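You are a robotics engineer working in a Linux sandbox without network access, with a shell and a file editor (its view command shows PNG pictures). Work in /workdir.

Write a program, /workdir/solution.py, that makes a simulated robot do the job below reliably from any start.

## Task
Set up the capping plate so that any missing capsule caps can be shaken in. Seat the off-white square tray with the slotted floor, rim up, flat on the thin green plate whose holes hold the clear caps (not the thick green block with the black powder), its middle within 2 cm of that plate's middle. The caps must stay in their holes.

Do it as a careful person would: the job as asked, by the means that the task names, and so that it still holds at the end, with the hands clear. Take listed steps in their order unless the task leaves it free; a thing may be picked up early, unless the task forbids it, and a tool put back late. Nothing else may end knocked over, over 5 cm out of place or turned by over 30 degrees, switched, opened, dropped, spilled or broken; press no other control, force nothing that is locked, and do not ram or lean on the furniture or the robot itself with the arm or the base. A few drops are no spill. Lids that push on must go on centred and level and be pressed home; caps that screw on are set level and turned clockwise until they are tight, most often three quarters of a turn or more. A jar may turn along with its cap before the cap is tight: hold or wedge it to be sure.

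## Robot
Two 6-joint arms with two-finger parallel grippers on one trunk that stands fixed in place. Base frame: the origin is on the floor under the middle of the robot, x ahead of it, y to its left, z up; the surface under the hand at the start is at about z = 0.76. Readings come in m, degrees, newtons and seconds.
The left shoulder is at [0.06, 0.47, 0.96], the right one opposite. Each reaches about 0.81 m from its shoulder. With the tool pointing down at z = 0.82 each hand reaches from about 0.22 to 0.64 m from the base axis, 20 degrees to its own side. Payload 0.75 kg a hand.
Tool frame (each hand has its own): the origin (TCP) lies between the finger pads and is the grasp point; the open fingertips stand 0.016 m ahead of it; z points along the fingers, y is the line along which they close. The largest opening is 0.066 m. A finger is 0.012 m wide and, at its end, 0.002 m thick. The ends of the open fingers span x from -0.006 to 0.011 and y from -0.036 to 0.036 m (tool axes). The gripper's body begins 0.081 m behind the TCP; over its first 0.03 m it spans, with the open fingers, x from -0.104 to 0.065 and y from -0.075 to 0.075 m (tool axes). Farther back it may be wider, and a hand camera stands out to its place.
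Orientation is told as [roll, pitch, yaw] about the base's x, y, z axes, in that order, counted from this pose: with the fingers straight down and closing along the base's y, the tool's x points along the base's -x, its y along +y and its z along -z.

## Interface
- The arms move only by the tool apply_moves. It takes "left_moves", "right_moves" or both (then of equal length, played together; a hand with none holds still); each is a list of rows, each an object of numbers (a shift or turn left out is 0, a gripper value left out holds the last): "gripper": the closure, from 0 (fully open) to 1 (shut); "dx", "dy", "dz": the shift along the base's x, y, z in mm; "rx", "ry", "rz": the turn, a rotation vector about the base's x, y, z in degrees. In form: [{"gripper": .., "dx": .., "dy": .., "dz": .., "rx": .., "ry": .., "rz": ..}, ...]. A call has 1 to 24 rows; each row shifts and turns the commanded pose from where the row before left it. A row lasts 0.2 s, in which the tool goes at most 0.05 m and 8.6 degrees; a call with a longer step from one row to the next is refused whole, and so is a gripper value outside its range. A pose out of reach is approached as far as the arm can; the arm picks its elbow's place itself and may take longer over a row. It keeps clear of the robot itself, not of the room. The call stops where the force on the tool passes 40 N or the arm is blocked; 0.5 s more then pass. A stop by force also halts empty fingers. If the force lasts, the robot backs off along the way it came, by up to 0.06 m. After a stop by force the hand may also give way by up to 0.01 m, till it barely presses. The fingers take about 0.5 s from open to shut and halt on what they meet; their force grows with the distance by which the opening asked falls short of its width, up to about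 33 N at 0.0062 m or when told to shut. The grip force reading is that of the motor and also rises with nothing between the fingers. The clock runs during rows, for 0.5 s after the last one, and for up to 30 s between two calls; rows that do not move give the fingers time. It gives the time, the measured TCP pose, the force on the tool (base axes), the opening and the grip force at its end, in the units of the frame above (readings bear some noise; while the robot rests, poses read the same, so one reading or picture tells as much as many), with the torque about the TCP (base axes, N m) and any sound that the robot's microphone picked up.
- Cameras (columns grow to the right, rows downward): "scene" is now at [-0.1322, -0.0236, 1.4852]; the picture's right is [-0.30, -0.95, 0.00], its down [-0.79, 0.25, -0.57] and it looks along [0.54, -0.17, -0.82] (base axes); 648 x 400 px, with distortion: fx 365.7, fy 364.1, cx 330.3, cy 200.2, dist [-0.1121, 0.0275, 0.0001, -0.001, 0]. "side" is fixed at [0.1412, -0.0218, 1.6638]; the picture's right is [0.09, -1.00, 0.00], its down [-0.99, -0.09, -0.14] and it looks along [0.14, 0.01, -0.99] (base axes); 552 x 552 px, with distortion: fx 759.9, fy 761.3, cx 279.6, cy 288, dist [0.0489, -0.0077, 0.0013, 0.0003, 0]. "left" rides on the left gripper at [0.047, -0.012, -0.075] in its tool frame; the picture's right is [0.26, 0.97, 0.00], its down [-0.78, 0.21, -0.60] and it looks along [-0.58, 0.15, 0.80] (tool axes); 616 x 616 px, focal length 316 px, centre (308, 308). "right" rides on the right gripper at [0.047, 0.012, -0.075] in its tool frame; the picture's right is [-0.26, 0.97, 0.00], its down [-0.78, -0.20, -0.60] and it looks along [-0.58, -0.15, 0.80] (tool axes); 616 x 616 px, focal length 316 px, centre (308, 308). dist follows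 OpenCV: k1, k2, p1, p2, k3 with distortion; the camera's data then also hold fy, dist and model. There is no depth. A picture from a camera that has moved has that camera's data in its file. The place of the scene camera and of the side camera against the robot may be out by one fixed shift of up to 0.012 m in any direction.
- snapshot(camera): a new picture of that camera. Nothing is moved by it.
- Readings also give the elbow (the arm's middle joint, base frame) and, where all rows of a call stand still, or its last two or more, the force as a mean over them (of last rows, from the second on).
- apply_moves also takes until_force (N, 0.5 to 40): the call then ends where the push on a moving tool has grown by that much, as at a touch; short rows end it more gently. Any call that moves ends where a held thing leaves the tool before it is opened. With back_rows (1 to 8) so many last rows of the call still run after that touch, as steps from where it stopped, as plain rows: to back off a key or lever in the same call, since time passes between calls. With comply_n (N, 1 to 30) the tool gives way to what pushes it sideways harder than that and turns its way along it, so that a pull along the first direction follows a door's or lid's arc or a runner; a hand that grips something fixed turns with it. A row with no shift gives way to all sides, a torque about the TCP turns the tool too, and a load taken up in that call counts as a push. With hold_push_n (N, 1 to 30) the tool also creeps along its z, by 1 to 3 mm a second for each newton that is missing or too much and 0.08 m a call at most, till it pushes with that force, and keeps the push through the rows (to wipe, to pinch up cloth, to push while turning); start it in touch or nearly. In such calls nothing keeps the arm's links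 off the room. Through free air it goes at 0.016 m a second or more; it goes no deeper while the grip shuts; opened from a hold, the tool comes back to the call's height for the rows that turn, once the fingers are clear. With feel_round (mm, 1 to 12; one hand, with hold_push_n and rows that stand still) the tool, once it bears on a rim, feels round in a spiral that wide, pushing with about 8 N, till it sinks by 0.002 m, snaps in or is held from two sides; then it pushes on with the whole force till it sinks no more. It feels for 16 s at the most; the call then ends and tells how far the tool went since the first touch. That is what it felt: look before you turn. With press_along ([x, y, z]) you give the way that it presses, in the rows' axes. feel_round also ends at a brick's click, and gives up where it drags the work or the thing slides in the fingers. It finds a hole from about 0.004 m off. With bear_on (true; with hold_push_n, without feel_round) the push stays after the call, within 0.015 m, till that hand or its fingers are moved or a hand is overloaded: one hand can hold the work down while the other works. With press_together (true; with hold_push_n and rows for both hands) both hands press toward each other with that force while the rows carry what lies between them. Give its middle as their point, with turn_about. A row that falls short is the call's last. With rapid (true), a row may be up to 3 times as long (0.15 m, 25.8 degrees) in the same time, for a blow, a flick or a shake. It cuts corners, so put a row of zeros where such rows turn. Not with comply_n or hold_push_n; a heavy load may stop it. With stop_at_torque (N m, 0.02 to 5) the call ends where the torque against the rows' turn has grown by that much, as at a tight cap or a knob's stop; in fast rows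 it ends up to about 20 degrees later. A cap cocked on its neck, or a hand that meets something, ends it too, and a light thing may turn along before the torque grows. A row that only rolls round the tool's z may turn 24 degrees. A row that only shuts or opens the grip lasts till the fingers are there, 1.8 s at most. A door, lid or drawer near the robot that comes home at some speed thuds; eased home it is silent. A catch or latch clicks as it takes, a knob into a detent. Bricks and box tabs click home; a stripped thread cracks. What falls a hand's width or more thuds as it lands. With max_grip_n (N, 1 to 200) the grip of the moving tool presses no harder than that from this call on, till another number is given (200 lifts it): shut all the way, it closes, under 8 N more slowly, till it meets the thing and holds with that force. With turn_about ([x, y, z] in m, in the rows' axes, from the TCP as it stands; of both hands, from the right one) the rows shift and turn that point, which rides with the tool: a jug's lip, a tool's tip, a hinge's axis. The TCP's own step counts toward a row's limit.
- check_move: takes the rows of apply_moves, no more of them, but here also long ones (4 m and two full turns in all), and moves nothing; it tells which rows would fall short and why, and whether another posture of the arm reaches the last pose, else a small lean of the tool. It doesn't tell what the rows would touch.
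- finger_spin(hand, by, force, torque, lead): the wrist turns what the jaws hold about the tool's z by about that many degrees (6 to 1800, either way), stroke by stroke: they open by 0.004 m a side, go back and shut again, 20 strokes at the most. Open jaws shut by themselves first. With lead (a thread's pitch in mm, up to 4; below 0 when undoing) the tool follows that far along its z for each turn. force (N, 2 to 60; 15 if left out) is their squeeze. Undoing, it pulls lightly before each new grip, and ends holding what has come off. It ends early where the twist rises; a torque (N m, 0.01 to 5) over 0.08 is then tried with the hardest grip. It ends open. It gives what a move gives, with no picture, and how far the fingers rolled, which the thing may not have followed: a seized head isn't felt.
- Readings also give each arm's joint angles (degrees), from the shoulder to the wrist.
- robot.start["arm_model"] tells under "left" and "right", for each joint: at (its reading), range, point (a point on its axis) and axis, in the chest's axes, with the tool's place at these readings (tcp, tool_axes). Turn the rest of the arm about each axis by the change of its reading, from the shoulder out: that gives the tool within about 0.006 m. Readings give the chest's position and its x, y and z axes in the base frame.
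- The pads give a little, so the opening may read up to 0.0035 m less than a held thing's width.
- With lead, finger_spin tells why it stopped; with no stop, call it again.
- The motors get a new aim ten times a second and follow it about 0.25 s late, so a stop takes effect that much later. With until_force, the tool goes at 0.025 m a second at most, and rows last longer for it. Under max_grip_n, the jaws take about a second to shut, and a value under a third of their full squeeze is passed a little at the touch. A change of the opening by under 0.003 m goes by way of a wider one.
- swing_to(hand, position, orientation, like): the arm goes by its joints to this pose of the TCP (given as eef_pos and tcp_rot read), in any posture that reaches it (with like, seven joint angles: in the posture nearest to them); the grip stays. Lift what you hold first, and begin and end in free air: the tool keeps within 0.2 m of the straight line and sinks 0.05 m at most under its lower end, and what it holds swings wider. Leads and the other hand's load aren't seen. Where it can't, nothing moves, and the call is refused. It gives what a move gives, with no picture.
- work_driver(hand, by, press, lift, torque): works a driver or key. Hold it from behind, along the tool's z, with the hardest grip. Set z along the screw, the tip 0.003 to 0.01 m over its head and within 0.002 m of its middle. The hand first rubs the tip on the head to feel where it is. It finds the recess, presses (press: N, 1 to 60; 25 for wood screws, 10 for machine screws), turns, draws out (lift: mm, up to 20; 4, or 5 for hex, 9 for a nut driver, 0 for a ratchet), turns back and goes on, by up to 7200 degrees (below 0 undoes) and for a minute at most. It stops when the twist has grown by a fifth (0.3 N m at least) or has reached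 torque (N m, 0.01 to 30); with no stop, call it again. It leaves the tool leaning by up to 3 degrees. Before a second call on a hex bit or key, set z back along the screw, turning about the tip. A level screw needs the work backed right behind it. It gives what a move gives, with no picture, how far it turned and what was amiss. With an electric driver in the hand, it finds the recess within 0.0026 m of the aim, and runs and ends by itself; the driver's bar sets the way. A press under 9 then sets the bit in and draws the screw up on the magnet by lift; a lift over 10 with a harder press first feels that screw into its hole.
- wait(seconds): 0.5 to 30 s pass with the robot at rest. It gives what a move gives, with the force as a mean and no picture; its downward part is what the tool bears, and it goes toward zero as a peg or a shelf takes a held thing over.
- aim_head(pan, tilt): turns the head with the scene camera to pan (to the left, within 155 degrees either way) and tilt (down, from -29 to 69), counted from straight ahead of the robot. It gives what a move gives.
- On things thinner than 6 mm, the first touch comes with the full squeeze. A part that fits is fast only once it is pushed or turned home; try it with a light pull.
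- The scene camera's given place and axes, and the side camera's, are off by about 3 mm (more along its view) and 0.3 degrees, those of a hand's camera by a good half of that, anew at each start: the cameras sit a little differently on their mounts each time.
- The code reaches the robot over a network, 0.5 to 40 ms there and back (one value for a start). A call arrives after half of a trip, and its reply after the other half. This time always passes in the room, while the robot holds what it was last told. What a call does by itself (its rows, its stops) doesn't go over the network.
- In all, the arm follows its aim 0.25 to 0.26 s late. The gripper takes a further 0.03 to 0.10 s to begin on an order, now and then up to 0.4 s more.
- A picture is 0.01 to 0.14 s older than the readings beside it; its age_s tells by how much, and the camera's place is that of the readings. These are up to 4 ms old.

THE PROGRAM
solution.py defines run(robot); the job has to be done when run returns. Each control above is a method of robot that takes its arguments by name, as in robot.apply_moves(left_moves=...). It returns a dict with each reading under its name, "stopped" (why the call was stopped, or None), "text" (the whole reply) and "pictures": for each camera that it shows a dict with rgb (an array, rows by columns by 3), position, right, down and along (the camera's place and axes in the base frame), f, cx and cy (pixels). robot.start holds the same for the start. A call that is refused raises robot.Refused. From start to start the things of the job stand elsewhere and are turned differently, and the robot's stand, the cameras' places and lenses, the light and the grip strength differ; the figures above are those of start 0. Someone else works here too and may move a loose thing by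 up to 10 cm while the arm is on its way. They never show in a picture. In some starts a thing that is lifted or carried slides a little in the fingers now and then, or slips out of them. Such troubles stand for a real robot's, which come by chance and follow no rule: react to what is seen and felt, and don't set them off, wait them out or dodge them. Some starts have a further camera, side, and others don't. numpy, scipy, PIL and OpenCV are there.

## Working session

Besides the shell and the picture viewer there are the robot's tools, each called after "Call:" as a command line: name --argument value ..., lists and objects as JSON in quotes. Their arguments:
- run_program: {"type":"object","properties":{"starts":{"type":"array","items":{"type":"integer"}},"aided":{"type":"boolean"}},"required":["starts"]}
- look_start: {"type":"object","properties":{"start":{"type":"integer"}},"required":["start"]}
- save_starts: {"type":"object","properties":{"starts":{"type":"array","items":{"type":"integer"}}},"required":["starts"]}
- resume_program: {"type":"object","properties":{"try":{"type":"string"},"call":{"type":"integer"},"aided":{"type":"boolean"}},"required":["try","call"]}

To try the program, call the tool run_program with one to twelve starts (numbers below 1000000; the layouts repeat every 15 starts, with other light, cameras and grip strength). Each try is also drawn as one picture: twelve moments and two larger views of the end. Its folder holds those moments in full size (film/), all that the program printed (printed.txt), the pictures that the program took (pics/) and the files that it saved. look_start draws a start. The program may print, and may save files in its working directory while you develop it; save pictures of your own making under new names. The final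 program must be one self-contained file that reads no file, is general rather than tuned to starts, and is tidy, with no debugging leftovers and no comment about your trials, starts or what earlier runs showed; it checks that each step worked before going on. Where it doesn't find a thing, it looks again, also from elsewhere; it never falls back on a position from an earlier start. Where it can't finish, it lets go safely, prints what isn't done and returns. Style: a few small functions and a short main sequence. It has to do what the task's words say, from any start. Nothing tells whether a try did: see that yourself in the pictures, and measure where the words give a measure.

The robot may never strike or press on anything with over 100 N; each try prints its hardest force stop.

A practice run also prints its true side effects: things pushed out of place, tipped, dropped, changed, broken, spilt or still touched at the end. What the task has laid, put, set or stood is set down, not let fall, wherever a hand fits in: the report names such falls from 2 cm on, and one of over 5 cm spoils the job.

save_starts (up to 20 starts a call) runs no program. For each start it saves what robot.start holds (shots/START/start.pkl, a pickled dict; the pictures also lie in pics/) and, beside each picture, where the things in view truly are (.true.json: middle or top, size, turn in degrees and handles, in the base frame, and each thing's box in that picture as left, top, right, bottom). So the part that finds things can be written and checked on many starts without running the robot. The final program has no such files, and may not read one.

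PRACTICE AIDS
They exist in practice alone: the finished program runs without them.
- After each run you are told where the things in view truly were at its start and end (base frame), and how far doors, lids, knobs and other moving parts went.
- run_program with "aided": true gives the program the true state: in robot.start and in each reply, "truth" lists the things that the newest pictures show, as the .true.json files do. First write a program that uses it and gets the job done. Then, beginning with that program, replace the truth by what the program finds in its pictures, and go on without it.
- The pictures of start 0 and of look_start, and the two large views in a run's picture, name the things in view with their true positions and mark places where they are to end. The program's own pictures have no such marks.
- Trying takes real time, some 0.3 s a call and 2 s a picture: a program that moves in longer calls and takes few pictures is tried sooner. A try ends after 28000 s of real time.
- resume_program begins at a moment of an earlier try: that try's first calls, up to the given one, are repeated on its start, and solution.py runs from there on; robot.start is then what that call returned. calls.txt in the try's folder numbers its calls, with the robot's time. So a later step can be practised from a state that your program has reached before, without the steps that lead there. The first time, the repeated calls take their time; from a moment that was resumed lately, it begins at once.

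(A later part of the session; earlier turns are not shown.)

```bash
cd /workdir; cut -c1-230 runs/004_start4/printed.txt; ls runs/004_start4/pics | head -100
```

```text
[1 2.0]   move left x1 [328.1 317.5 998.6] err [-1.9 -2.5 -1.4] [ 0.5  0.7 -0.5] w0.0662 r0.391 F[12.9, -7.6, 3.0]
[2 5.3]   move right x1 [ 330.2 -319.3 1001.7] err [0.2 0.7 1.7] [0.1 0.4 0. ] w0.066 r0.391 F[13.8, 8.9, 3.9]
[4 6.4] survey ('[388.3 178.6 775.7] y-164.2 t0.5', '[361.1 -41.7 772. ] y-168.4 t0.0') TRUE tray [0.381, 0.181, 0.774] tilt 0 rel [ 31. 220. -12.] yaw 4 plate [0.35, -0.039]
[6 10.0]   move left x1 [368.7 256.8 878.2] err [-3.3  4.6  1.2] [ 0.  -0.4  0.1] w0.0662 r0.398 F[-9.5, 8.0, 1.0]
[7 10.0] measure tray [377.8 180.2 769.4] y18.6 t3.4 TRUE tray [0.381, 0.181, 0.774] tilt 0 rel [ 31. 220. -12.] yaw 4 plate [0.35, -0.039]
[9 12.9]   move left x2 [355.9 252.  828.6] err [-0.7 -1.7 -0.9] [-0.1 -0.  -0.3] w0.0662 r0.376 F[2.4, -1.4, 4.4]
[10 12.9] measure tray [419.9 266.9 764.3] y18.5 t3.5 TRUE tray [0.424, 0.263, 0.774] tilt 0 rel [ 74. 302. -12.] yaw 4 plate [0.35, -0.039]
Looking again: the tray is no longer where it was seen
[12 16.2]   move left x1 [352.7 255.  881.9] err [-2.4  3.  -5.1] [ 0.5  0.4 -0.3] w0.028 r0.391 F[0.2, -0.6, -9.7]
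[13 18.3]   move left x1 [329.5 320.6 999.7] err [-0.5  0.6 -0.3] [ 0.1  0.9 -0.1] w0.028 r0.391 F[0.4, -1.7, -8.1]
[13 18.3]   move right x0 [ 330.2 -319.3 1001.7] err [0.2 0.7 1.7] [0.1 0.4 0. ] w0.066 r0.391 F[7.2, 4.6, 0.0]
[15 19.3] survey ('[430.6 259.6 776.4] y-164.5 t0.4', '[361.1 -41.7 772. ] y-168.4 t0.0') TRUE tray [0.424, 0.263, 0.774] tilt 0 rel [ 74. 302. -12.] yaw 4 plate [0.35, -0.039]
[17 25.9]   move left x1 [362.  243.1 874.5] err [-1.3  1.2 -2.5] [0.7 0.2 0.2] w0.0661 r0.397 F[-9.9, 8.4, 1.2]
[18 25.9] measure tray [414.7 263.9 764. ] y108.3 t4.0 TRUE tray [0.424, 0.263, 0.774] tilt 0 rel [ 74. 302. -12.] yaw 4 plate [0.35, -0.039]
[20 28.7]   move left x2 [346.7 242.5 830.3] err [-0.2 -0.8 -0.5] [-0.1 -0.  -0.1] w0.0661 r0.376 F[2.3, -2.9, 6.2]
[21 28.7] measure tray [418.4 266.7 763.5] y108.5 t3.3 TRUE tray [0.424, 0.263, 0.774] tilt 0 rel [ 74. 302. -12.] yaw 4 plate [0.35, -0.039]
[23 31.4]   move left x2 [350.1 244.5 827.9] err [-0.4 -0.1 -1.7] [-0.1  0.1 -0.2] w0.0661 r0.379 F[10.5, -6.1, -1.9]
[24 31.4] measure tray [418.2 266.5 763.6] y108.6 t3.7 TRUE tray [0.424, 0.263, 0.774] tilt 0 rel [ 74. 302. -12.] yaw 4 plate [0.35, -0.039]
[26 34.2]   move left x1 [348.8 243.7 803.6] err [-0.3 -0.1  1.4] [-0.1 -0.1 -0. ] w0.028 r0.374 F[2.9, -1.3, 6.4]
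[27 35.7]   move left x1 [348.7 242.9 790.4] err [ 0.3 -0.5  0.2] [-0.1 -0.1  0.1] w0.028 r0.372 F[2.7, -1.5, 5.0]
[30 39.5]   move left x2 [348.6 242.5 822.7] err [ 0.4 -0.3  0.2] [ 0.3  0.1 -0.3] w0.0023 r0.376 F[0.3, 1.0, -11.4]
[30 39.5] carry [418.2 266.5 770.5] y108.6 t0.4 TRUE tray [0.421, 0.262, 0.806] tilt 1 rel [ 71. 301.  20.] yaw 3 plate [0.35, -0.039]
[30 39.5] pick_up ('left', 'lean', 0, 0.0023) TRUE tray [0.421, 0.262, 0.806] tilt 1 rel [ 71. 301.  20.] yaw 3 plate [0.35, -0.039]
[32 50.1]   move left x2 [330.2 110.3 819. ] err [ 0.3  1.3 -3.5] [ 0.2  1.1 -0.2] w0.0023 r0.466 F[-9.7, 13.3, 0.5]
[32 50.1] carry [344.9  36.6 772. ] y11.6 t0.0 TRUE tray [0.346, 0.033, 0.797] tilt 5 rel [-4. 72. 11.] yaw -3 plate [0.35, -0.039]
[35 58.0]   move right x2 [ 365.7 -149.9  975.9] err [-4.5 -2.3 -1.4] [-0.4  1.3  0.7] w0.066 r0.439 F[-13.9, -9.4, -4.8]
[36 58.0] measure plate [347.9 -50.7 757.9] y17.3 t4.7 TRUE tray [0.346, 0.032, 0.797] tilt 5 rel [-4. 71. 11.] yaw -3 plate [0.35, -0.039]
[37 58.0] measure tray  OFF [-10.7  71.6   7.1] y-3.1 t5.5 TRUE tray [0.346, 0.032, 0.797] tilt 5 rel [-4. 71. 11.] yaw -3 plate [0.35, -0.039]
[41 64.5]   move left x4 [333.2  39.7 828.1] err [-0.3 -0.8  1.6] [-0.  -0.3 -0.1] w0.0023 r0.512 F[13.1, -17.6, -7.4]
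[42 64.5] measure tray  OFF [ 0.8  2.1 24.6] y0.4 t1.1 TRUE tray [0.351, -0.039, 0.811] tilt 1 rel [ 0.  5. 25.] yaw -2 plate [0.351, -0.044]
[46 69.4]   move left x4 [331.   38.6 810.3] err [-0.1  0.8 -0.1] [ 0.3  0.1 -0.3] w0.0023 r0.508 F[-10.5, 15.9, 0.7]
[47 69.4] measure tray  OFF [-2.  -0.7  7.8] y-0.5 t0.4 TRUE tray [0.348, -0.04, 0.794] tilt 1 rel [-3.  4.  8.] yaw -3 plate [0.351, -0.044]
[51 74.1]   move left x4 [330.9  41.8 809.1] err [-1.1  2.2 -0.8] [0.3 0.4 0.1] w0.0023 r0.507 F[2.9, -3.8, 2.6]
[52 74.1] measure tray  OFF [-1.6  2.8  6.5] y0.2 t0.5 TRUE tray [0.348, -0.037, 0.792] tilt 1 rel [-3.  7.  6.] yaw -2 plate [0.351, -0.044]
[56 78.8]   move left x4 [332.   38.6 810.4] err [-0.2 -1.   0.2] [-0.1 -0.2 -0.1] w0.0023 r0.507 F[-1.0, 1.0, 2.5]
[57 78.8] measure tray  OFF [-0.5 -0.4  8.7] y-0.1 t0.2 TRUE tray [0.349, -0.04, 0.795] tilt 1 rel [-2.  4.  9.] yaw -2 plate [0.351, -0.044]
[58 80.2]   move left x1 [332.3  39.2 806.4] err [0.4 0.2 0. ] [-0.2 -0.1  0.1] w0.0023 r0.507 F[-5.6, 6.7, 2.2]
[59 80.2] measure tray  OFF [0.1 0.  4.7] y-0.0 t0.1 TRUE tray [0.35, -0.039, 0.79] tilt 1 rel [-1.  5.  4.] yaw -2 plate [0.351, -0.044]
[63 85.0]   move left x4 [332.6  36.4 805. ] err [ 0.8 -2.6  3.2] [-0.5  0.2 -0.1] w0.0023 r0.506 F[-11.6, 15.3, 14.3]
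[64 85.0] measure tray  OFF [ 0.1 -2.7  6.3] y-0.1 t2.4 TRUE tray [0.35, -0.042, 0.792] tilt 3 rel [-1.  2.  6.] yaw -2 plate [0.351, -0.044]
[68 90.2]   move left x4 [331.9  37.2 803.1] err [-0.3 -1.4  1.2] [-0.1 -0.1 -0.1] w0.0032 r0.513 F[-8.5, 6.9, 16.0]
[69 90.2] measure tray  OFF [-0.8 -0.8  9.4] y-0.2 t6.9 TRUE tray [0.349, -0.041, 0.796] tilt 8 rel [-2.  3. 10.] yaw -2 plate [0.351, -0.044]
[72 94.2]   move left x1 [335.2  44.  860.4] err [ 2.3  2.7 -1.3] [ 1.   0.1 -0.4] w0.0273 r0.522 F[0.4, -2.7, -8.9]
[73 97.7]   move left x1 [ 340.3  314.8 1017.4] err [10.3 -5.2 17.4] [-1.6 -0.7 -0. ] w0.0273 r0.391 F[11.4, -7.9, 1.8]
[74 97.7] measure tray  OFF [ 3.5 -5.3  2.6] y0.5 t1.1 TRUE tray [0.353, -0.045, 0.788] tilt 0 rel [0. 0. 2.] yaw 0 plate [0.353, -0.045]
[74 97.7]   move left x0 [ 340.3  314.8 1017.4] err [10.3 -5.2 17.4] [-1.6 -0.7 -0. ] w0.0273 r0.391 F[11.4, -7.9, 1.8]
[76 105.0]   move right x2 [ 333.7 -319.5  996.4] err [ 3.7  0.5 -3.6] [-2.4  1.3  0.3] w0.066 r0.391 F[1.4, 1.8, -7.5]
[78 106.0] survey ('[358.7 -47.5 790.6] y-167.9 t0.5', '[361.1 -41.7 772. ] y-168.4 t0.0') TRUE tray [0.353, -0.045, 0.788] tilt 0 rel [0. 0. 2.] yaw 0 plate [0.353, -0.045]
[82 113.7]   move left x3 [361.   20.1 879.6] err [ 3.7 -4.4  2.6] [-0.7 -0.5  0.2] w0.0662 r0.548 F[1.0, -1.7, -6.6]
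[83 113.7] measure tray [348.5 -41.7 785.8] y13.5 t4.2 TRUE tray [0.353, -0.045, 0.788] tilt 0 rel [0. 0. 2.] yaw 0 plate [0.353, -0.045]
[86 117.5]   move left x3 [334.6  34.  847. ] err [-0.6  1.   0.2] [ 0.1  0.1 -0.2] w0.0662 r0.526 F[13.3, -18.9, -2.7]
[87 117.5] measure tray [351.5 -40.8 785. ] y13.9 t3.7 TRUE tray [0.353, -0.045, 0.788] tilt 0 rel [0. 0. 2.] yaw 0 plate [0.353, -0.045]
[88 118.9]   move left x1 [336.3  33.1 846.6] err [-0.8 -0.4  0.4] [-0.3  0.1 -0.3] w0.0662 r0.527 F[-10.5, 16.8, 2.3]
[89 118.9] measure tray [351.7 -41.  785. ] y14.0 t3.8 TRUE tray [0.353, -0.045, 0.788] tilt 0 rel [0. 0. 2.] yaw 0 plate [0.353, -0.045]
[91 122.0]   move left x1 [335.2  34.1 817.9] err [-0.5  1.5 -0.4] [ 0.1 -0.   0.4] w0.0282 r0.523 F[2.3, -2.9, 5.4]
[93 124.5]   move left x2 [336.1  32.4 805.5] err [ 1.2  0.1 -0.8] [-0.1 -0.2 -0.4] w0.0279 r0.521 F[2.9, -3.4, -6.9]
[96 128.0]   move left x2 [336.   32.6 827.3] err [-1.4  1.6 -1.4] [0.6 0.4 0.1] w0.0023 r0.526 F[8.1, -15.5, -7.2]
[96 128.0] carry [351.7 -41.  782. ] y14.0 t0.5 TRUE tray [0.352, -0.046, 0.808] tilt 2 rel [-1.  1. 22.] yaw 0 plate [0.353, -0.047]
[96 128.0] pick_up ('left', 'lean', 0, 0.0023) TRUE tray [0.352, -0.046, 0.808] tilt 2 rel [-1.  1. 22.] yaw 0 plate [0.353, -0.047]
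[98 131.4]   move left x2 [332.7 110.4 826.6] err [-0.8  1.3 -2.1] [ 0.2 -0.1 -0.2] w0.0023 r0.461 F[2.4, -2.6, 4.3]
[98 131.4] carry [344.9  36.6 772. ] y11.6 t0.0 TRUE tray [0.345, 0.032, 0.808] tilt 2 rel [-8. 79. 22.] yaw -3 plate [0.353, -0.047]
[101 139.3]   move right x2 [ 367.4 -147.7  978.5] err [-2.8 -0.1  1.2] [-0.   1.8  0.4] w0.066 r0.439 F[-16.0, -9.9, -4.7]
[102 139.3] measure plate [352.3 -58.3 758.2] y17.4 t4.0 TRUE tray [0.344, 0.032, 0.805] tilt 2 rel [-9. 79. 19.] yaw -3 plate [0.353, -0.047]
[103 139.3] measure tray  OFF [-17.9  79.4  15.1] y-3.4 t2.0 TRUE tray [0.344, 0.032, 0.805] tilt 2 rel [-9. 79. 19.] yaw -3 plate [0.353, -0.047]
[105 143.8]   move left x2 [341.   30.9 823.8] err [-0.5 -0.2 -3. ] [0.4 0.3 0.2] w0.0023 r0.521 F[9.3, -14.8, -8.6]
[106 143.8] measure tray  OFF [ 4.   1.1 20.9] y0.8 t0.1 TRUE tray [0.358, -0.048, 0.807] tilt 1 rel [ 5. -1. 21.] yaw 1 plate [0.353, -0.047]
[107 145.4]   move left x1 [335.8  32.3 823.8] err [-1.1  1.   0.7] [-0.1  0.2 -0.1] w0.0023 r0.520 F[8.4, -11.6, -8.0]
[108 145.4] measure tray  OFF [-2.2  1.4 20.8] y-0.1 t0.3 TRUE tray [0.351, -0.047, 0.807] tilt 0 rel [-2.  0. 21.] yaw 0 plate [0.353, -0.047]
[112 150.2]   move left x4 [335.3  32.5 809.2] err [-1.6  1.  -1.9] [ 0.2  0.3 -0. ] w0.0023 r0.519 F[12.0, -18.4, -7.3]
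[113 150.2] measure tray  OFF [-2.4  0.9  5.7] y-0.2 t0.3 TRUE tray [0.351, -0.046, 0.791] tilt 0 rel [-2.  1.  5.] yaw 0 plate [0.353, -0.047]
[116 153.9]   move left x3 [337.3  32.5 810.8] err [ 0.3  0.7 -0.3] [ 0.  -0.1  0. ] w0.0023 r0.519 F[12.0, -19.0, -7.1]
[117 153.9] measure tray  OFF [-0.1  1.3  7.8] y0.0 t0.1 TRUE tray [0.353, -0.046, 0.793] tilt 0 rel [0. 1. 7.] yaw 0 plate [0.353, -0.047]
[121 158.5]   move left x4 [337.5  31.4 807.7] err [ 0.4 -0.2  0.3] [-0.1  0.  -0.3] w0.0023 r0.518 F[13.8, -19.2, -6.9]
[122 158.5] measure tray  OFF [-0.2 -0.2  4.8] y-0.3 t0.3 TRUE tray [0.353, -0.048, 0.791] tilt 0 rel [ 0. -1.  5.] yaw 0 plate [0.353, -0.047]
[125 162.2]   move left x3 [337.2  31.5 803.7] err [-0.  -0.1  0.5] [ 0.1  0.1 -0.2] w0.0023 r0.519 F[-9.7, 15.9, 6.3]
[126 162.2] measure tray  OFF [-0.2 -0.2  2.4] y-0.1 t1.7 TRUE tray [0.353, -0.048, 0.788] tilt 2 rel [0. 0. 2.] yaw 0 plate [0.353, -0.048]
[127 163.7]   move left x1 [337.2  31.2 803.5] err [0.2 0.  0.3] [-0.2  0.2 -0. ] w0.0023 r0.523 F[-11.1, 17.1, 7.0]
[128 163.7] measure tray  OFF [-0.1 -0.6  2.6] y-0.2 t1.7 TRUE tray [0.353, -0.048, 0.788] tilt 2 rel [0. 0. 2.] yaw 0 plate [0.353, -0.048]
[131 167.7]   move left x1 [339.9  26.5 867.2] err [ 3.1 -5.   3.4] [-0.  -0.6  0.2] w0.0271 r0.532 F[-0.3, 0.0, -9.0]
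[132 171.2]   move left x1 [ 334.5  316.1 1018.3] err [ 4.5 -3.9 18.3] [-1.7 -0.4  0. ] w0.0271 r0.391 F[11.7, -7.7, 1.1]
[133 171.2] measure tray  OFF [ 0.1 -0.1  2.1] y0.3 t1.1 TRUE tray [0.353, -0.047, 0.788] tilt 1 rel [0. 1. 2.] yaw 0 plate [0.353, -0.048]
[133 171.2]   move left x0 [ 334.5  316.1 1018.3] err [ 4.5 -3.9 18.3] [-1.7 -0.4  0. ] w0.0271 r0.391 F[11.7, -7.7, 1.1]
[135 178.6]   move right x2 [ 335.7 -320.7  995.9] err [ 5.7 -0.7 -4.1] [-2.   1.3 -0.2] w0.066 r0.391 F[5.3, 3.5, -4.9]
[137 179.6] survey ('[358.2 -49.7 791.7] y-168.0 t1.2', '[361.1 -41.7 772. ] y-168.4 t0.0') TRUE tray [0.353, -0.047, 0.788] tilt 1 rel [0. 1. 2.] yaw 0 plate [0.353, -0.048]
[139 185.0]   move left x1 [361.8  23.2 872.6] err [ 4.   1.  -4.4] [0.5 0.3 0.1] w0.0659 r0.550 F[-12.9, 19.2, -1.8]
[140 185.0] measure tray None TRUE tray [0.353, -0.047, 0.788] tilt 1 rel [0. 1. 2.] yaw 0 plate [0.353, -0.048]
Looking again: the tray is no longer where it was seen
[141 188.6]   move left x1 [ 330.9  320.8 1002.9] err [0.9 0.8 2.9] [ 0.5  0.8 -0.2] w0.0659 r0.391 F[9.6, -6.5, -1.3]
[141 188.6]   move right x0 [ 335.7 -320.7  995.9] err [ 5.7 -0.7 -4.1] [-2.   1.3 -0.2] w0.066 r0.391 F[4.7, 3.1, -2.3]
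[143 189.6] survey ('[358.1 -49.6 791.8] y-168.0 t1.2', '[361.1 -41.7 772. ] y-168.4 t0.0') TRUE tray [0.353, -0.047, 0.788] tilt 1 rel [0. 1. 2.] yaw 0 plate [0.353, -0.048]
[145 194.8]   move left x1 [362.3  19.  880.1] err [ 4.6 -3.2  3.1] [-0.8 -0.9  0.3] w0.0659 r0.550 F[-12.9, 19.9, -2.0]
[146 194.8] measure tray [348.7 -44.  785.3] y13.3 t4.9 TRUE tray [0.353, -0.047, 0.788] tilt 1 rel [0. 1. 2.] yaw 0 plate [0.353, -0.048]
[149 198.6]   move left x3 [337.4  31.3 846.9] err [ 1.6 -0.4  1.8] [-0.5 -0.4  0. ] w0.0659 r0.525 F[12.8, -19.7, -3.5]
[150 198.6] measure tray None TRUE tray [0.353, -0.047, 0.788] tilt 1 rel [0. 1. 2.] yaw 0 plate [0.353, -0.048]
Looking again: the tray is no longer where it was seen
[151 202.4]   move left x1 [ 336.2  312.8 1015.4] err [ 6.2 -7.2 15.4] [-1.3 -0.6 -0.5] w0.0659 r0.391 F[11.4, -8.3, 2.0]
[151 202.4]   move right x0 [ 335.7 -320.7  995.9] err [ 5.7 -0.7 -4.1] [-2.   1.3 -0.2] w0.066 r0.391 F[3.5, 2.4, -0.2]
[153 203.4] survey ('[358.2 -49.7 791.6] y-168.0 t1.2', '[361.1 -41.7 772. ] y-168.4 t0.0') TRUE tray [0.353, -0.047, 0.788] tilt 1 rel [0. 1. 2.] yaw 0 plate [0.353, -0.048]
[155 208.4]   move left x1 [361.5  23.3 875.1] err [ 3.8  1.1 -1.9] [ 0.  -0.2 -0.3] w0.0659 r0.550 F[-12.2, 19.3, -1.7]
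[156 208.4] measure tray None TRUE tray [0.353, -0.047, 0.788] tilt 1 rel [0. 1. 2.] yaw 0 plate [0.353, -0.048]
Looking again: the tray is no longer where it was seen
[157 212.1]   move left x1 [ 331.4  323.2 1005.1] err [1.4 3.2 5.1] [ 0.2  1.  -0.1] w0.0659 r0.391 F[12.0, -7.3, 2.1]
[157 212.1]   move right x0 [ 335.7 -320.7  995.9] err [ 5.7 -0.7 -4.1] [-2.   1.3 -0.2] w0.066 r0.391 F[2.6, 1.1, -0.6]
[159 213.1] survey ('[358.2 -49.7 791.7] y-168.1 t1.2', '[361.1 -41.7 772. ] y-168.4 t0.0') TRUE tray [0.353, -0.047, 0.788] tilt 1 rel [0. 1. 2.] yaw 0 plate [0.353, -0.048]
[161 218.3]   move left x1 [362.4  21.4 880.5] err [ 4.6 -0.8  3.5] [-0.4 -1.1  0.1] w0.0659 r0.550 F[-12.9, 19.1, -2.0]
[162 218.3] measure tray [348.7 -44.  785.4] y13.3 t5.1 TRUE tray [0.353, -0.047, 0.788] tilt 1 rel [0. 1. 2.] yaw 0 plate [0.353, -0.048]
[164 221.1]   move left x2 [337.7  30.3 846.2] err [ 1.7 -1.6  1.2] [-0.2  0.  -0.1] w0.0659 r0.525 F[0.9, -0.9, -6.9]
[165 221.1] measure tray [352.2 -43.7 785.7] y13.8 t4.7 TRUE tray [0.353, -0.047, 0.788] tilt 1 rel [0. 1. 2.] yaw 0 plate [0.353, -0.048]
[166 222.4]   move left x1 [339.3  31.8 845.7] err [ 1.  -0.2  0.5] [ 0.  -0.1 -0. ] w0.0659 r0.525 F[14.8, -19.6, -3.3]
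[167 222.4] measure tray None TRUE tray [0.353, -0.047, 0.788] tilt 1 rel [0. 1. 2.] yaw 0 plate [0.353, -0.048]
Looking again: the tray is no longer where it was seen
[168 226.2]   move left x1 [ 336.9  314.1 1015.6] err [ 6.9 -5.9 15.6] [-1.6 -0.9 -0.2] w0.0659 r0.391 F[11.0, -7.8, 2.0]
[168 226.2]   move right x0 [ 335.7 -320.7  995.9] err [ 5.7 -0.7 -4.1] [-2.   1.3 -0.2] w0.066 r0.391 F[2.9, 0.9, -0.9]
[170 227.2] survey ('[358.4 -49.7 791.3] y-168.0 t1.2', '[361.1 -41.7 772. ] y-168.4 t0.0') TRUE tray [0.353, -0.047, 0.788] tilt 1 rel [0. 1. 2.] yaw 0 plate [0.353, -0.048]
[172 232.3]   move left x1 [360.4  22.8 878.3] err [2.6 0.6 1.3] [ 0.2 -0.6 -0.2] w0.0659 r0.550 F[-13.1, 20.2, -1.5]
[173 232.3] measure tray [348.8 -44.  785.4] y13.3 t5.1 TRUE tray [0.353, -0.047, 0.788] tilt 1 rel [0. 1. 2.] yaw 0 plate [0.353, -0.048]
[175 235.1]   move left x2 [337.2  29.4 844.5] err [ 1.2 -2.4 -0.5] [-0.4  0.1 -0.1] w0.0659 r0.525 F[0.5, -0.7, -6.9]
[176 235.1] measure tray [352.7 -43.9 785.9] y13.8 t4.5 TRUE tray [0.353, -0.047, 0.788] tilt 1 rel [0. 1. 2.] yaw 0 plate [0.353, -0.048]
[177 236.5]   move left x1 [337.8  31.2 847. ] err [-0.7 -0.5  1.6] [-0.3  0.2 -0.1] w0.0659 r0.525 F[13.9, -19.7, -3.9]
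[178 236.5] measure tray [352.4 -43.1 785.2] y13.9 t4.3 TRUE tray [0.353, -0.047, 0.788] tilt 1 rel [0. 1. 2.] yaw 0 plate [0.353, -0.048]
[180 240.0]   move left x1 [336.4  33.5 817.6] err [-0.   2.4  0.5] [ 0.2 -0.2  0. ] w0.028 r0.521 F[3.3, -3.6, 5.6]
[184 245.0]   move left x4 [335.1  30.8 805.2] err [-0.6  0.2  0.1] [-0.  -0.1  0.1] w0.0279 r0.520 F[12.5, -17.6, -7.0]
[187 248.5]   move left x2 [335.7  29.5 828.9] err [ 0.7 -1.4 -0.1] [ 0.1 -0.   0. ] w0.0023 r0.526 F[1.2, 0.3, -9.2]
[187 248.5] carry [352.4 -43.1 782. ] y13.9 t1.2 TRUE tray [0.354, -0.048, 0.808] tilt 1 rel [ 2. -2. 22.] yaw 0 plate [0.352, -0.046]
[187 248.5] pick_up ('left', 'lean', 0, 0.0023) TRUE tray [0.354, -0.048, 0.808] tilt 1 rel [ 2. -2. 22.] yaw 0 plate [0.352, -0.046]
[189 251.9]   move left x2 [330.5 112.3 826.1] err [ 0.1  1.  -2.9] [ 0.   0.2 -0. ] w0.0023 r0.459 F[2.2, -1.5, 4.8]
[189 251.9] carry [344.9  36.6 772. ] y11.6 t0.0 TRUE tray [0.345, 0.034, 0.805] tilt 2 rel [-7. 80. 19.] yaw -3 plate [0.352, -0.046]
[192 259.8]   move right x2 [ 366.7 -148.2  977.3] err [-3.5 -0.6 -0. ] [-0.   1.2  1.1] w0.066 r0.439 F[-15.1, -9.3, -3.2]
[193 259.8] measure plate [351.4 -57.2 758.1] y17.5 t4.0 TRUE tray [0.344, 0.036, 0.802] tilt 2 rel [-8. 82. 16.] yaw -3 plate [0.352, -0.046]
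[194 259.8] measure tray  OFF [-17.   81.6  11.9] y-2.8 t2.3 TRUE tray [0.344, 0.036, 0.802] tilt 2 rel [-8. 82. 16.] yaw -3 plate [0.352, -0.046]
[198 266.6]   move left x4 [337.4  32.6 827.9] err [-1.   1.7 -1.6] [ 0.2  0.2 -0. ] w0.0023 r0.520 F[-8.2, 10.1, 0.0]
[199 266.6] measure tray  OFF [ 2.9  1.9 23.9] y0.4 t0.4 TRUE tray [0.356, -0.046, 0.81] tilt 1 rel [ 4.  0. 24.] yaw 0 plate [0.352, -0.046]
[200 268.0]   move left x1 [335.2  31.2 826.5] err [ 1.2 -0.8  2. ] [-0.3 -0.3 -0.3] w0.0023 r0.518 F[-1.5, 3.9, 2.7]
[201 268.0] measure tray  OFF [ 0.   0.1 22.6] y-0.3 t0.4 TRUE tray [0.353, -0.047, 0.808] tilt 1 rel [ 1. -1. 22.] yaw 0 plate [0.352, -0.046]
[205 273.2]   move left x4 [334.7  30.1 814.2] err [ 0.7 -1.6  1.9] [-0.4 -0.2  0.1] w0.0023 r0.517 F[8.5, -11.4, -9.2]
[206 273.2] measure tray  OFF [ 0.1 -2.3 10.6] y0.1 t0.5 TRUE tray [0.352, -0.049, 0.796] tilt 1 rel [ 0. -3. 10.] yaw 0 plate [0.352, -0.046]
[208 275.9]   move left x2 [334.6  33.2 812.6] err [0.2 0.4 0.3] [ 0.1 -0.1 -0.1] w0.0023 r0.517 F[-0.6, 0.9, 1.7]
[209 275.9] measure tray  OFF [-0.3  1.2  8.1] y-0.0 t0.1 TRUE tray [0.352, -0.045, 0.794] tilt 0 rel [0. 1. 8.] yaw 0 plate [0.352, -0.046]
[213 280.6]   move left x4 [334.5  32.1 807.7] err [ 0.  -0.2 -1.2] [ 0. -0. -0.] w0.0023 r0.517 F[-10.7, 17.1, 0.2]
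[214 280.6] measure tray  OFF [-0.1 -0.4  3.2] y-0.1 t0.0 TRUE tray [0.352, -0.046, 0.789] tilt 0 rel [0. 0. 3.] yaw 0 plate [0.352, -0.046]
[215 282.0]   move left x1 [334.4  32.5 805.1] err [ 0.  -0.   0.6] [ 0.  -0.1 -0. ] w0.0023 r0.516 F[4.5, -3.3, 6.9]
[216 282.0] measure tray  OFF [ 0.  -0.2  2.4] y0.1 t1.3 TRUE tray [0.352, -0.046, 0.788] tilt 1 rel [0. 0. 2.] yaw 0 plate [0.352, -0.046]
[218 284.5]   move left x2 [334.7  31.3 804.9] err [ 0.2 -1.   0.5] [-0.2  0.   0.2] w0.0023 r0.521 F[8.1, -12.5, 10.0]
[219 284.5] measure tray  OFF [ 0.7 -0.8  2.5] y0.2 t1.5 TRUE tray [0.353, -0.047, 0.788] tilt 2 rel [0. 0. 2.] yaw 0 plate [0.353, -0.047]
[222 288.5]   move left x1 [336.   30.5 867. ] err [ 1.6 -2.3  2.4] [-0.   0.1  0. ] w0.0277 r0.529 F[-1.2, 0.3, -8.8]
[223 292.0]   move left x1 [ 337.1  314.4 1017.2] err [ 7.1 -5.6 17.2] [-1.3 -1.  -0.5] w0.0277 r0.391 F[13.0, -7.8, 1.7]
[224 292.0] measure tray  OFF [ 0.  -0.2  1.7] y0.0 t0.9 TRUE tray [0.352, -0.047, 0.788] tilt 1 rel [-1.  0.  2.] yaw 0 plate [0.353, -0.047]
[224 292.0]   move left x0 [ 337.1  314.4 1017.2] err [ 7.1 -5.6 17.2] [-1.3 -1.  -0.5] w0.0277 r0.391 F[13.0, -7.8, 1.7]
[226 299.2]   move right x2 [ 335.4 -319.9  996.6] err [ 5.4  0.1 -3.4] [-2.1  1.6  0.5] w0.066 r0.391 F[7.2, 5.1, -3.2]
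The tray is seated on the capping plate.
END 226 299.2 TRUE tray [0.352, -0.047, 0.788] tilt 1 rel [-1.  0.  2.] yaw 0 plate [0.353, -0.047]
000_left.json
000_left.png
000_right.json
000_right.png
000_scene.json
000_scene.png
000_side.json
000_side.png
005_scene.json
005_scene.png
008_left.json
008_left.png
012_left.json
012_left.png
018_scene.json
018_scene.png
022_left.json
022_left.png
025_left.json
025_left.png
029_left.json
029_left.png
045_right.json
045_right.png
046_right.json
046_right.png
052_right.json
052_right.png
058_right.json
058_right.png
064_right.json
064_right.png
069_right.json
069_right.png
072_right.json
072_right.png
077_right.json
077_right.png
083_right.json
083_right.png
090_right.json
090_right.png
095_scene.json
095_scene.png
101_left.json
101_left.png
105_left.json
105_left.png
108_left.json
108_left.png
124_right.json
124_right.png
125_right.json
125_right.png
128_right.json
128_right.png
130_right.json
130_right.png
136_right.json
136_right.png
140_right.json
140_right.png
146_right.json
146_right.png
150_right.json
150_right.png
153_right.json
153_right.png
158_right.json
158_right.png
163_scene.json
163_scene.png
166_left.json
166_left.png
170_scene.json
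170_scene.png
173_left.json
173_left.png
177_left.json
177_left.png
181_scene.json
181_scene.png
184_left.json
184_left.png
187_scene.json
187_scene.png
190_left.json
190_left.png
193_left.json
193_left.png
195_left.json
195_left.png
199_scene.json
199_scene.png
202_left.json
202_left.png
205_left.json
205_left.png
207_left.json
207_left.png
```

View /workdir/runs/004_start4/film.png

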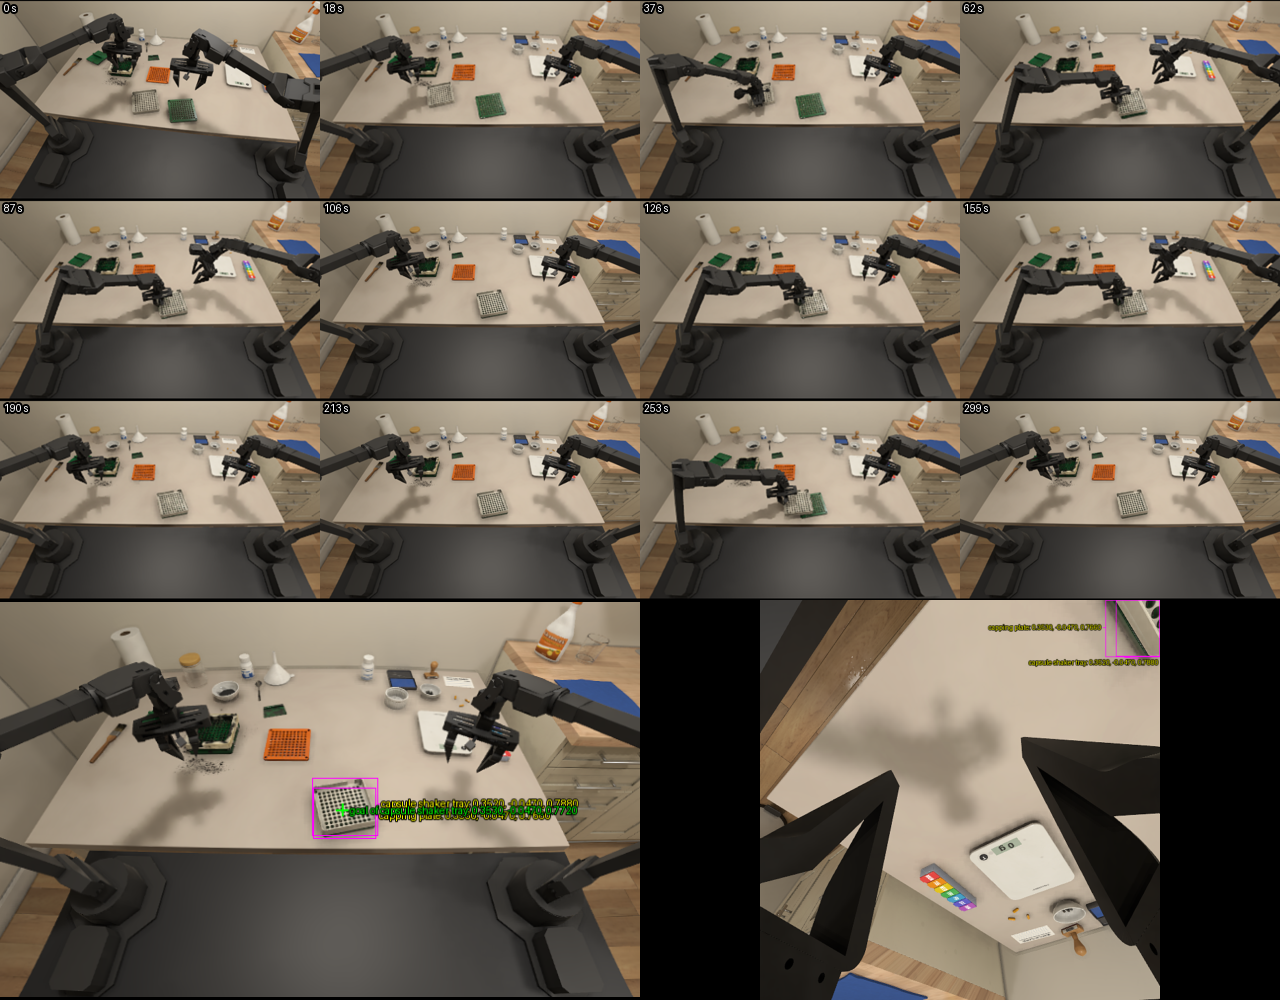

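```bash
cd /workdir; ls runs/004_start4 runs/004_start4/film; ls runs/004_start4/pics | tail -40; cat truth.py; cut -c1-200 runs/004_start8/printed.txt
```

```text
runs/004_start4:
calls.txt
film
film.png
pics
printed.txt
solution.py

runs/004_start4/film:
00_0s.png
01_18s.png
02_37s.png
03_62s.png
04_87s.png
05_106s.png
06_126s.png
07_155s.png
08_190s.png
09_213s.png
10_253s.png
11_299s.png
181_scene.json
181_scene.png
184_left.json
184_left.png
187_scene.json
187_scene.png
190_left.json
190_left.png
193_left.json
193_left.png
195_left.json
195_left.png
199_scene.json
199_scene.png
202_left.json
202_left.png
205_left.json
205_left.png
207_left.json
207_left.png
224_right.json
224_right.png
225_right.json
225_right.png
231_right.json
231_right.png
233_right.json
233_right.png
238_right.json
238_right.png
241_right.json
241_right.png
246_right.json
246_right.png
249_right.json
249_right.png
252_right.json
252_right.png
257_right.json
257_right.png
import pickle, json, glob
import numpy as np
def load(i):
    s=pickle.load(open(f'shots/{i}/start.pkl','rb'))
    th={}
    caps={}
    for f in glob.glob(f'shots/{i}/pics/*.true.json'):
        for t in json.load(open(f))['things']:
            if t['name']=='capsule cap': caps[tuple(t['centre'])]=t
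            else: th[t['name']]=t
    return s,th,list(caps.values())
if __name__=='__main__':
  for i in range(15):
    s,th,caps=load(i)
    t=th['capsule shaker tray']; p=th['capping plate face']
    print(i,list(th)[2:],'tray',t['centre'],t['size'],t['yaw'],t['tilt'],'plate',p['top'],p['size'],p['yaw'],len(caps),list(s['pictures'])[3:], s['left_eef_pos'],s['right_eef_pos'],s['head pan, tilt'], s['pictures']['scene']['position'], s['chest position'])
[1 2.8]   move left x1 [329.4 317.6 998.8] err [-0.6 -2.4 -1.2] [ 0.2  0.6 -0.2] w0.0659 r0.391 F[11.2, -7.5, 3.5]
[2 4.7]   move right x1 [ 331.8 -320.7 1000.3] err [ 1.8 -0.7  0.3] [-0.7  0.2 -0.1] w0.0658 r0.391 F[11.9, 5.5, 3.1]
[4 5.8] survey ('[391.1  60.  778. ] y-116.5 t0.3', '[ 405.9 -166.5  772. ] y-161.4 t0.0') TRUE tray [0.394, 0.06, 0.774] tilt 0 rel [ -9. 225. -12.] yaw -45 plate [0.403, -0.165]
[6 11.1]   move right x1 [363.5  -6.9 877. ] err [-0.  -0.4  0. ] [-0.4 -0.9  0.3] w0.0658 r0.566 F[-13.8, -21.3, -2.1]
[7 11.1] measure tray [395.7  63.5 767.3] y-23.4 t4.7 TRUE tray [0.394, 0.06, 0.774] tilt 0 rel [ -9. 225. -12.] yaw -45 plate [0.403, -0.165]
[10 15.0]   move right x3 [360.5  -2.4 826.3] err [-0.8  1.3 -2.5] [ 0.2 -0.   0.2] w0.0658 r0.556 F[-1.4, -3.7, -2.0]
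[11 15.0] measure tray None TRUE tray [0.394, 0.06, 0.774] tilt 0 rel [ -9. 225. -12.] yaw -45 plate [0.403, -0.165]
Looking again: the tray is no longer where it was seen
[14 19.2]   move right x2 [361.2  -1.  886.7] err [0.7 1.1 0.1] [ 0.1 -0.3  0.2] w0.028 r0.566 F[14.1, 24.1, 0.0]
[14 19.2]   move left x0 [329.4 317.6 998.8] err [-0.6 -2.4 -1.2] [ 0.2  0.6 -0.2] w0.0659 r0.391 F[5.5, -3.9, -0.7]
[15 23.0]   move right x1 [ 333.8 -315.9 1017.8] err [ 3.8  4.1 17.8] [ 1.9 -0.5 -0. ] w0.028 r0.391 F[10.0, 7.2, 1.5]
[17 24.0] survey ('[391.5  60.1 777.4] y-116.4 t0.1', '[ 405.9 -166.5  772. ] y-161.3 t0.0') TRUE tray [0.394, 0.06, 0.774] tilt 0 rel [ -9. 225. -12.] yaw -45 plate [0.403, -0.165]
[19 29.5]   move right x1 [363.1  -9.  879.2] err [-0.4 -2.5  2.2] [-0.2 -0.4 -0.1] w0.0659 r0.566 F[-12.6, -21.4, -2.2]
[20 29.5] measure tray [396.2  63.3 767. ] y-23.4 t4.5 TRUE tray [0.394, 0.06, 0.774] tilt 0 rel [ -9. 225. -12.] yaw -45 plate [0.403, -0.165]
[22 32.5]   move right x2 [362.2  -1.7 828. ] err [ 0.4  2.2 -0.5] [ 0.2 -0.2  0. ] w0.0659 r0.556 F[-5.4, -7.1, -3.2]
[23 32.5] measure tray None TRUE tray [0.394, 0.06, 0.774] tilt 0 rel [ -9. 225. -12.] yaw -45 plate [0.403, -0.165]
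Looking again: the tray is no longer where it was seen
[26 36.8]   move right x2 [364.5  -0.4 892.8] err [1.1 0.4 2. ] [-0.2  0.2 -0.3] w0.0283 r0.569 F[0.0, 0.8, -7.6]
[26 36.8]   move left x0 [329.4 317.6 998.8] err [-0.6 -2.4 -1.2] [ 0.2  0.6 -0.2] w0.0659 r0.391 F[3.4, -2.0, -1.1]
[27 40.5]   move right x1 [ 336.7 -314.8 1021.6] err [ 6.7  5.2 21.6] [ 2.4 -0.4 -0.2] w0.0283 r0.391 F[11.6, 7.8, 2.4]
[29 41.5] survey ('[391.3  60.  777.6] y-116.4 t0.2', '[ 405.9 -166.5  772. ] y-161.3 t0.0') TRUE tray [0.394, 0.06, 0.774] tilt 0 rel [ -9. 225. -12.] yaw -45 plate [0.403, -0.165]
[31 47.0]   move right x1 [367.3  -8.5 876.4] err [ 3.8 -2.  -0.6] [-0.5 -0.2  0.3] w0.0662 r0.566 F[-13.8, -21.7, -1.4]
[32 47.0] measure tray [395.6  63.1 766.6] y-23.3 t4.3 TRUE tray [0.394, 0.06, 0.774] tilt 0 rel [ -9. 225. -12.] yaw -45 plate [0.403, -0.165]
[34 49.7]   move right x2 [360.9  -3.3 825.4] err [-0.7  0.9 -2.7] [-0.2 -0.3  0.2] w0.0662 r0.556 F[-3.6, -5.5, -2.5]
[35 49.7] measure tray None TRUE tray [0.394, 0.06, 0.774] tilt 0 rel [ -9. 225. -12.] yaw -45 plate [0.403, -0.165]
Looking again: the tray is no longer where it was seen
[37 52.9]   move right x1 [361.4  -2.6 877.8] err [ 0.   0.  -8.1] [-1.   0.4 -0.2] w0.028 r0.566 F[0.0, -1.2, -8.9]
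[37 52.9]   move left x0 [329.4 317.6 998.8] err [-0.6 -2.4 -1.2] [ 0.2  0.6 -0.2] w0.0659 r0.391 F[2.9, -1.1, -0.6]
[38 56.6]   move right x1 [ 336.9 -315.5 1019.2] err [ 6.9  4.5 19.2] [ 2.  -0.4 -0. ] w0.028 r0.391 F[12.2, 6.5, 2.1]
[40 57.6] survey ('[391.4  60.  777.5] y-116.5 t0.2', '[ 405.9 -166.5  772. ] y-161.3 t0.0') TRUE tray [0.394, 0.06, 0.774] tilt 0 rel [ -9. 225. -12.] yaw -45 plate [0.403, -0.165]
[42 63.1]   move right x1 [366.   -5.7 877.4] err [2.5 0.7 0.4] [-0.1 -0.7 -0.2] w0.0663 r0.566 F[-12.3, -21.0, -0.8]
[43 63.1] measure tray [396.1  63.5 766.8] y-23.4 t4.8 TRUE tray [0.394, 0.06, 0.774] tilt 0 rel [ -9. 225. -12.] yaw -45 plate [0.403, -0.165]
[46 66.9]   move right x3 [363.3  -3.4 828. ] err [ 1.8  0.1 -0.3] [ 0.  -0.3 -0.3] w0.0663 r0.556 F[1.3, 4.1, -1.9]
[47 66.9] measure tray None TRUE tray [0.394, 0.06, 0.774] tilt 0 rel [ -9. 225. -12.] yaw -45 plate [0.403, -0.165]
Looking again: the tray is no longer where it was seen
[50 71.2]   move right x2 [366.1  -1.3 892.5] err [1.9 1.3 2.8] [ 0.3 -0.3  0. ] w0.0279 r0.568 F[9.8, 16.9, -2.6]
[50 71.2]   move left x0 [329.4 317.6 998.8] err [-0.6 -2.4 -1.2] [ 0.2  0.6 -0.2] w0.0659 r0.391 F[2.1, -0.6, -0.5]
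[51 75.0]   move right x1 [ 333.9 -316.5 1020.9] err [ 3.9  3.5 20.9] [ 1.9 -0.2 -0.4] w0.0279 r0.391 F[11.4, 6.6, 1.0]
[53 76.0] survey ('[391.7  60.1 777.2] y-116.5 t0.2', '[ 405.9 -166.5  772. ] y-161.3 t0.0') TRUE tray [0.394, 0.06, 0.774] tilt 0 rel [ -9. 225. -12.] yaw -45 plate [0.403, -0.165]
[55 81.4]   move right x1 [363.7  -8.2 874. ] err [ 0.3 -1.8 -3. ] [-0.2 -0.1  0.3] w0.066 r0.566 F[-12.3, -20.9, -1.7]
[56 81.4] measure tray [395.3  63.3 766.8] y-23.3 t4.6 TRUE tray [0.394, 0.06, 0.774] tilt 0 rel [ -9. 225. -12.] yaw -45 plate [0.403, -0.165]
[58 84.2]   move right x2 [361.   -3.4 827.4] err [ 0.   0.4 -1. ] [-0.1 -0.3  0. ] w0.066 r0.556 F[-2.5, -5.0, -4.2]
[59 84.2] measure tray None TRUE tray [0.394, 0.06, 0.774] tilt 0 rel [ -9. 225. -12.] yaw -45 plate [0.403, -0.165]
Looking again: the tray is no longer where it was seen
[62 88.7]   move right x2 [363.4   1.5 892.1] err [1.8 3.6 4.2] [ 0.4 -0.3  0.2] w0.0281 r0.566 F[15.2, 25.4, 1.6]
[62 88.7]   move left x0 [329.4 317.6 998.8] err [-0.6 -2.4 -1.2] [ 0.2  0.6 -0.2] w0.0659 r0.391 F[0.9, -0.9, -0.5]
[63 92.4]   move right x1 [ 334.3 -317.8 1020.1] err [ 4.3  2.2 20.1] [ 1.7 -0.3 -0.3] w0.0281 r0.391 F[11.7, 6.6, 2.4]
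[65 93.4] survey ('[391.7  60.1 777.1] y-116.5 t0.2', '[ 405.9 -166.5  772. ] y-161.4 t0.0') TRUE tray [0.394, 0.06, 0.774] tilt 0 rel [ -9. 225. -12.] yaw -45 plate [0.403, -0.165]
[67 98.9]   move right x1 [365.5  -8.  875.9] err [ 2.  -1.6 -1.1] [-0.4 -0.3 -0. ] w0.066 r0.566 F[-14.5, -21.5, -2.4]
[68 98.9] measure tray [395.5  63.2 766.9] y-23.4 t4.4 TRUE tray [0.394, 0.06, 0.774] tilt 0 rel [ -9. 225. -12.] yaw -45 plate [0.403, -0.165]
[71 103.0]   move right x3 [363.7  -3.7 825.9] err [ 2.3  0.2 -2.6] [-0.1 -0.1 -0.2] w0.066 r0.556 F[-1.0, -0.9, -5.7]
[72 103.0] measure tray [390.8  65.2 767.5] y-22.8 t4.9 TRUE tray [0.394, 0.06, 0.774] tilt 0 rel [ -9. 225. -12.] yaw -45 plate [0.403, -0.165]
[73 104.5]   move right x1 [355.9  -1.5 827.7] err [-0.9  0.5 -1.3] [ 0.3 -0.  -0.2] w0.066 r0.555 F[14.3, 21.8, -3.6]
[74 104.5] measure tray [390.9  66.  768.4] y-22.6 t4.5 TRUE tray [0.394, 0.06, 0.774] tilt 0 rel [ -9. 225. -12.] yaw -45 plate [0.403, -0.165]
[76 107.4]   move right x1 [359.   -2.5 802.5] err [-0.6 -0.1  0.8] [-0.1 -0.1 -0. ] w0.028 r0.553 F[2.0, 2.7, 3.8]
[77 108.9]   move right x1 [359.6  -2.6 790.7] err [-0.9  0.1  0.9] [-0.1 -0.1 -0. ] w0.028 r0.552 F[2.6, 3.7, 3.9]
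[80 112.8]   move right x2 [361.5  -3.3 825.1] err [ 1.6 -0.4  2. ] [-0.1 -0.  -0.1] w0.0022 r0.554 F[10.8, 15.8, -6.2]
[80 112.8] carry [390.9  66.  770.2] y-22.6 t0.2 TRUE tray [0.395, 0.058, 0.809] tilt 1 rel [ -8. 223.  23.] yaw -45 plate [0.403, -0.165]
[80 112.8] pick_up ('right', 'lean', 0, 0.0022) TRUE tray [0.395, 0.058, 0.809] tilt 1 rel [ -8. 223.  23.] yaw -45 plate [0.403, -0.165]
[83 120.3]   move right x3 [ 257.6 -215.8  821. ] err [-0.1 -1.7 -2.1] [-0.2  0.2 -0.3] w0.0023 r0.337 F[-1.5, 1.9, 2.6]
[83 120.3] carry [ 330.1 -192.   772. ] y-71.4 t0.0 TRUE tray [0.328, -0.204, 0.8] tilt 4 rel [-75. -39.  14.] yaw -6 plate [0.403, -0.165]
[85 126.1]   move left x1 [357.6 -71.7 974.5] err [ 2.5  1.4 -2.8] [ 0.1  0.9 -0.2] w0.0659 r0.563 F[-11.4, 21.3, -5.1]
[86 126.1] measure plate [ 405.4 -135.5  759.2] y-72.7 t5.0 TRUE tray [0.328, -0.204, 0.799] tilt 5 rel [-75. -39.  13.] yaw -6 plate [0.403, -0.165]
[87 126.1] measure tray  OFF [-76.2 -39.4   8.2] y-5.6 t5.3 TRUE tray [0.328, -0.205, 0.799] tilt 5 rel [-75. -40.  13.] yaw -6 plate [0.403, -0.165]
[88 129.5]   move right x1 [ 328.8 -177.1  833. ] err [-1.1  0.7  1.4] [-1.1  0.7 -0.2] w0.0023 r0.392 F[-9.6, -9.3, 0.2]
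[89 129.5] measure tray  OFF [-2.7  5.4 29.8] y0.0 t0.1 TRUE tray [0.399, -0.157, 0.816] tilt 0 rel [-4.  8. 30.] yaw 0 plate [0.403, -0.165]
[90 131.1]   move right x1 [ 333.7 -182.3  824.5] err [0.7 1.7 1. ] [ 0.3 -0.2 -0.1] w0.0023 r0.393 F[1.6, 2.4, 4.3]
[91 131.1] measure tray  OFF [ 2.5  0.5 20.9] y-0.2 t0.5 TRUE tray [0.405, -0.163, 0.808] tilt 1 rel [ 2.  2. 22.] yaw 0 plate [0.403, -0.165]
[92 132.6]   move right x1 [ 332.2 -185.5  823.6] err [ 0.2 -0.5 -0.4] [-0.3  0.2  0.2] w0.0023 r0.392 F[8.3, 8.3, -7.5]
[93 132.6] measure tray  OFF [ 0.4 -2.1 19.1] y0.2 t0.4 TRUE tray [0.403, -0.165, 0.806] tilt 0 rel [ 0.  0. 20.] yaw 0 plate [0.403, -0.165]
[97 137.6]   move right x4 [ 332.4 -184.3  811.4] err [ 0.2 -0.  -0.5] [ 0.1 -0.2  0.3] w0.0023 r0.390 F[1.8, 2.6, 3.0]
[98 137.6] measure tray  OFF [ 0.8 -0.2  7.8] y0.1 t0.3 TRUE tray [0.403, -0.164, 0.795] tilt 0 rel [0. 1. 9.] yaw 0 plate [0.403, -0.165]
[100 140.2]   move right x2 [ 331.7 -185.1  807.7] err [-0.2 -0.5 -0.7] [-0.1  0.2  0. ] w0.0023 r0.389 F[-0.5, -0.7, 2.2]
[101 140.2] measure tray  OFF [ 0.1 -0.7  3.6] y0.0 t0.3 TRUE tray [0.403, -0.165, 0.791] tilt 0 rel [0. 0. 5.] yaw 0 plate [0.403, -0.165]
[102 141.6]   move right x1 [ 332.7 -185.1  804.4] err [ 1.1 -0.6  0.6] [ 0.2 -0.2 -0.1] w0.0023 r0.389 F[1.9, 1.6, 4.2]
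[103 141.6] measure tray  OFF [ 1.3 -0.9  0.7] y-0.2 t0.3 TRUE tray [0.404, -0.166, 0.788] tilt 0 rel [ 1. -1.  2.] yaw 0 plate [0.403, -0.165]
[103 141.6]   move right x0 [ 332.7 -185.1  804.4] err [ 1.2 -0.5  0.4] [ 0.1 -0.3 -0.2] w0.0023 r0.389 F[1.9, 1.6, 4.2]
[104 141.6] measure tray  OFF [ 1.4 -0.9  0.6] y-0.2 t0.3 TRUE tray [0.404, -0.166, 0.788] tilt 0 rel [ 1. -1.  2.] yaw 0 plate [0.403, -0.165]
[107 145.9]   move right x1 [ 332.1 -183.   865.3] err [0.3 3.  1.5] [-0.3 -0.1 -0.1] w0.0275 r0.399 F[-0.6, -0.4, -9.7]
[108 149.1]   move right x1 [ 332.2 -315.8 1005.5] err [2.2 4.2 5.5] [ 1.3  2.4 -0.1] w0.0275 r0.391 F[0.2, 0.8, -8.3]
[109 149.1] measure tray  OFF [ 0.6 -1.1 -1.2] y-0.2 t0.4 TRUE tray [0.403, -0.166, 0.786] tilt 0 rel [ 0. -1.  0.] yaw 0 plate [0.403, -0.165]
[110 154.3]   move left x1 [ 339.4  320.9 1003.5] err [9.4 0.9 3.5] [ 1.4 -0.3 -0.1] w0.0659 r0.391 F[11.4, -7.8, 1.0]
[110 154.3]   move right x0 [ 332.2 -315.8 1005.5] err [2.2 4.2 5.5] [ 1.3  2.4 -0.1] w0.0275 r0.391 F[3.1, 2.8, -4.1]
The tray is seated on the capping plate.
END 110 154.3 TRUE tray [0.403, -0.166, 0.786] tilt 0 rel [ 0. -1.  0.] yaw 0 plate [0.403, -0.165]
```

```bash
cd /workdir; python3 - <<'E'
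from PIL import Image
ims=[Image.open(f'runs/004_start4/pics/{n}.png') for n in ['045_right','124_right','224_right','257_right']]
W=Image.new('RGB',(1600,1600))
for k,im in enumerate(ims):
    W.paste(im.crop((150,130,470,450)).resize((800,800),Image.LANCZOS),((k%2)*800,(k//2)*800))
W.save('view/s4_watch.png')
E
cat runs/004_start4/calls.txt | tail -5; ls runs/004_start8/pics | head -40
```

```text
222 288.5 s apply_moves
223 292.0 s apply_moves
224 292.0 s snapshot
225 297.6 s apply_moves
226 299.2 s apply_moves
000_left.json
000_left.png
000_right.json
000_right.png
000_scene.json
000_scene.png
000_side.json
000_side.png
005_scene.json
005_scene.png
009_right.json
009_right.png
013_right.json
013_right.png
021_scene.json
021_scene.png
025_right.json
025_right.png
028_right.json
028_right.png
036_scene.json
036_scene.png
040_right.json
040_right.png
043_right.json
043_right.png
049_scene.json
049_scene.png
053_right.json
053_right.png
057_right.json
057_right.png
065_scene.json
065_scene.png
069_right.json
069_right.png
072_right.json
072_right.png
080_scene.json
080_scene.png
```

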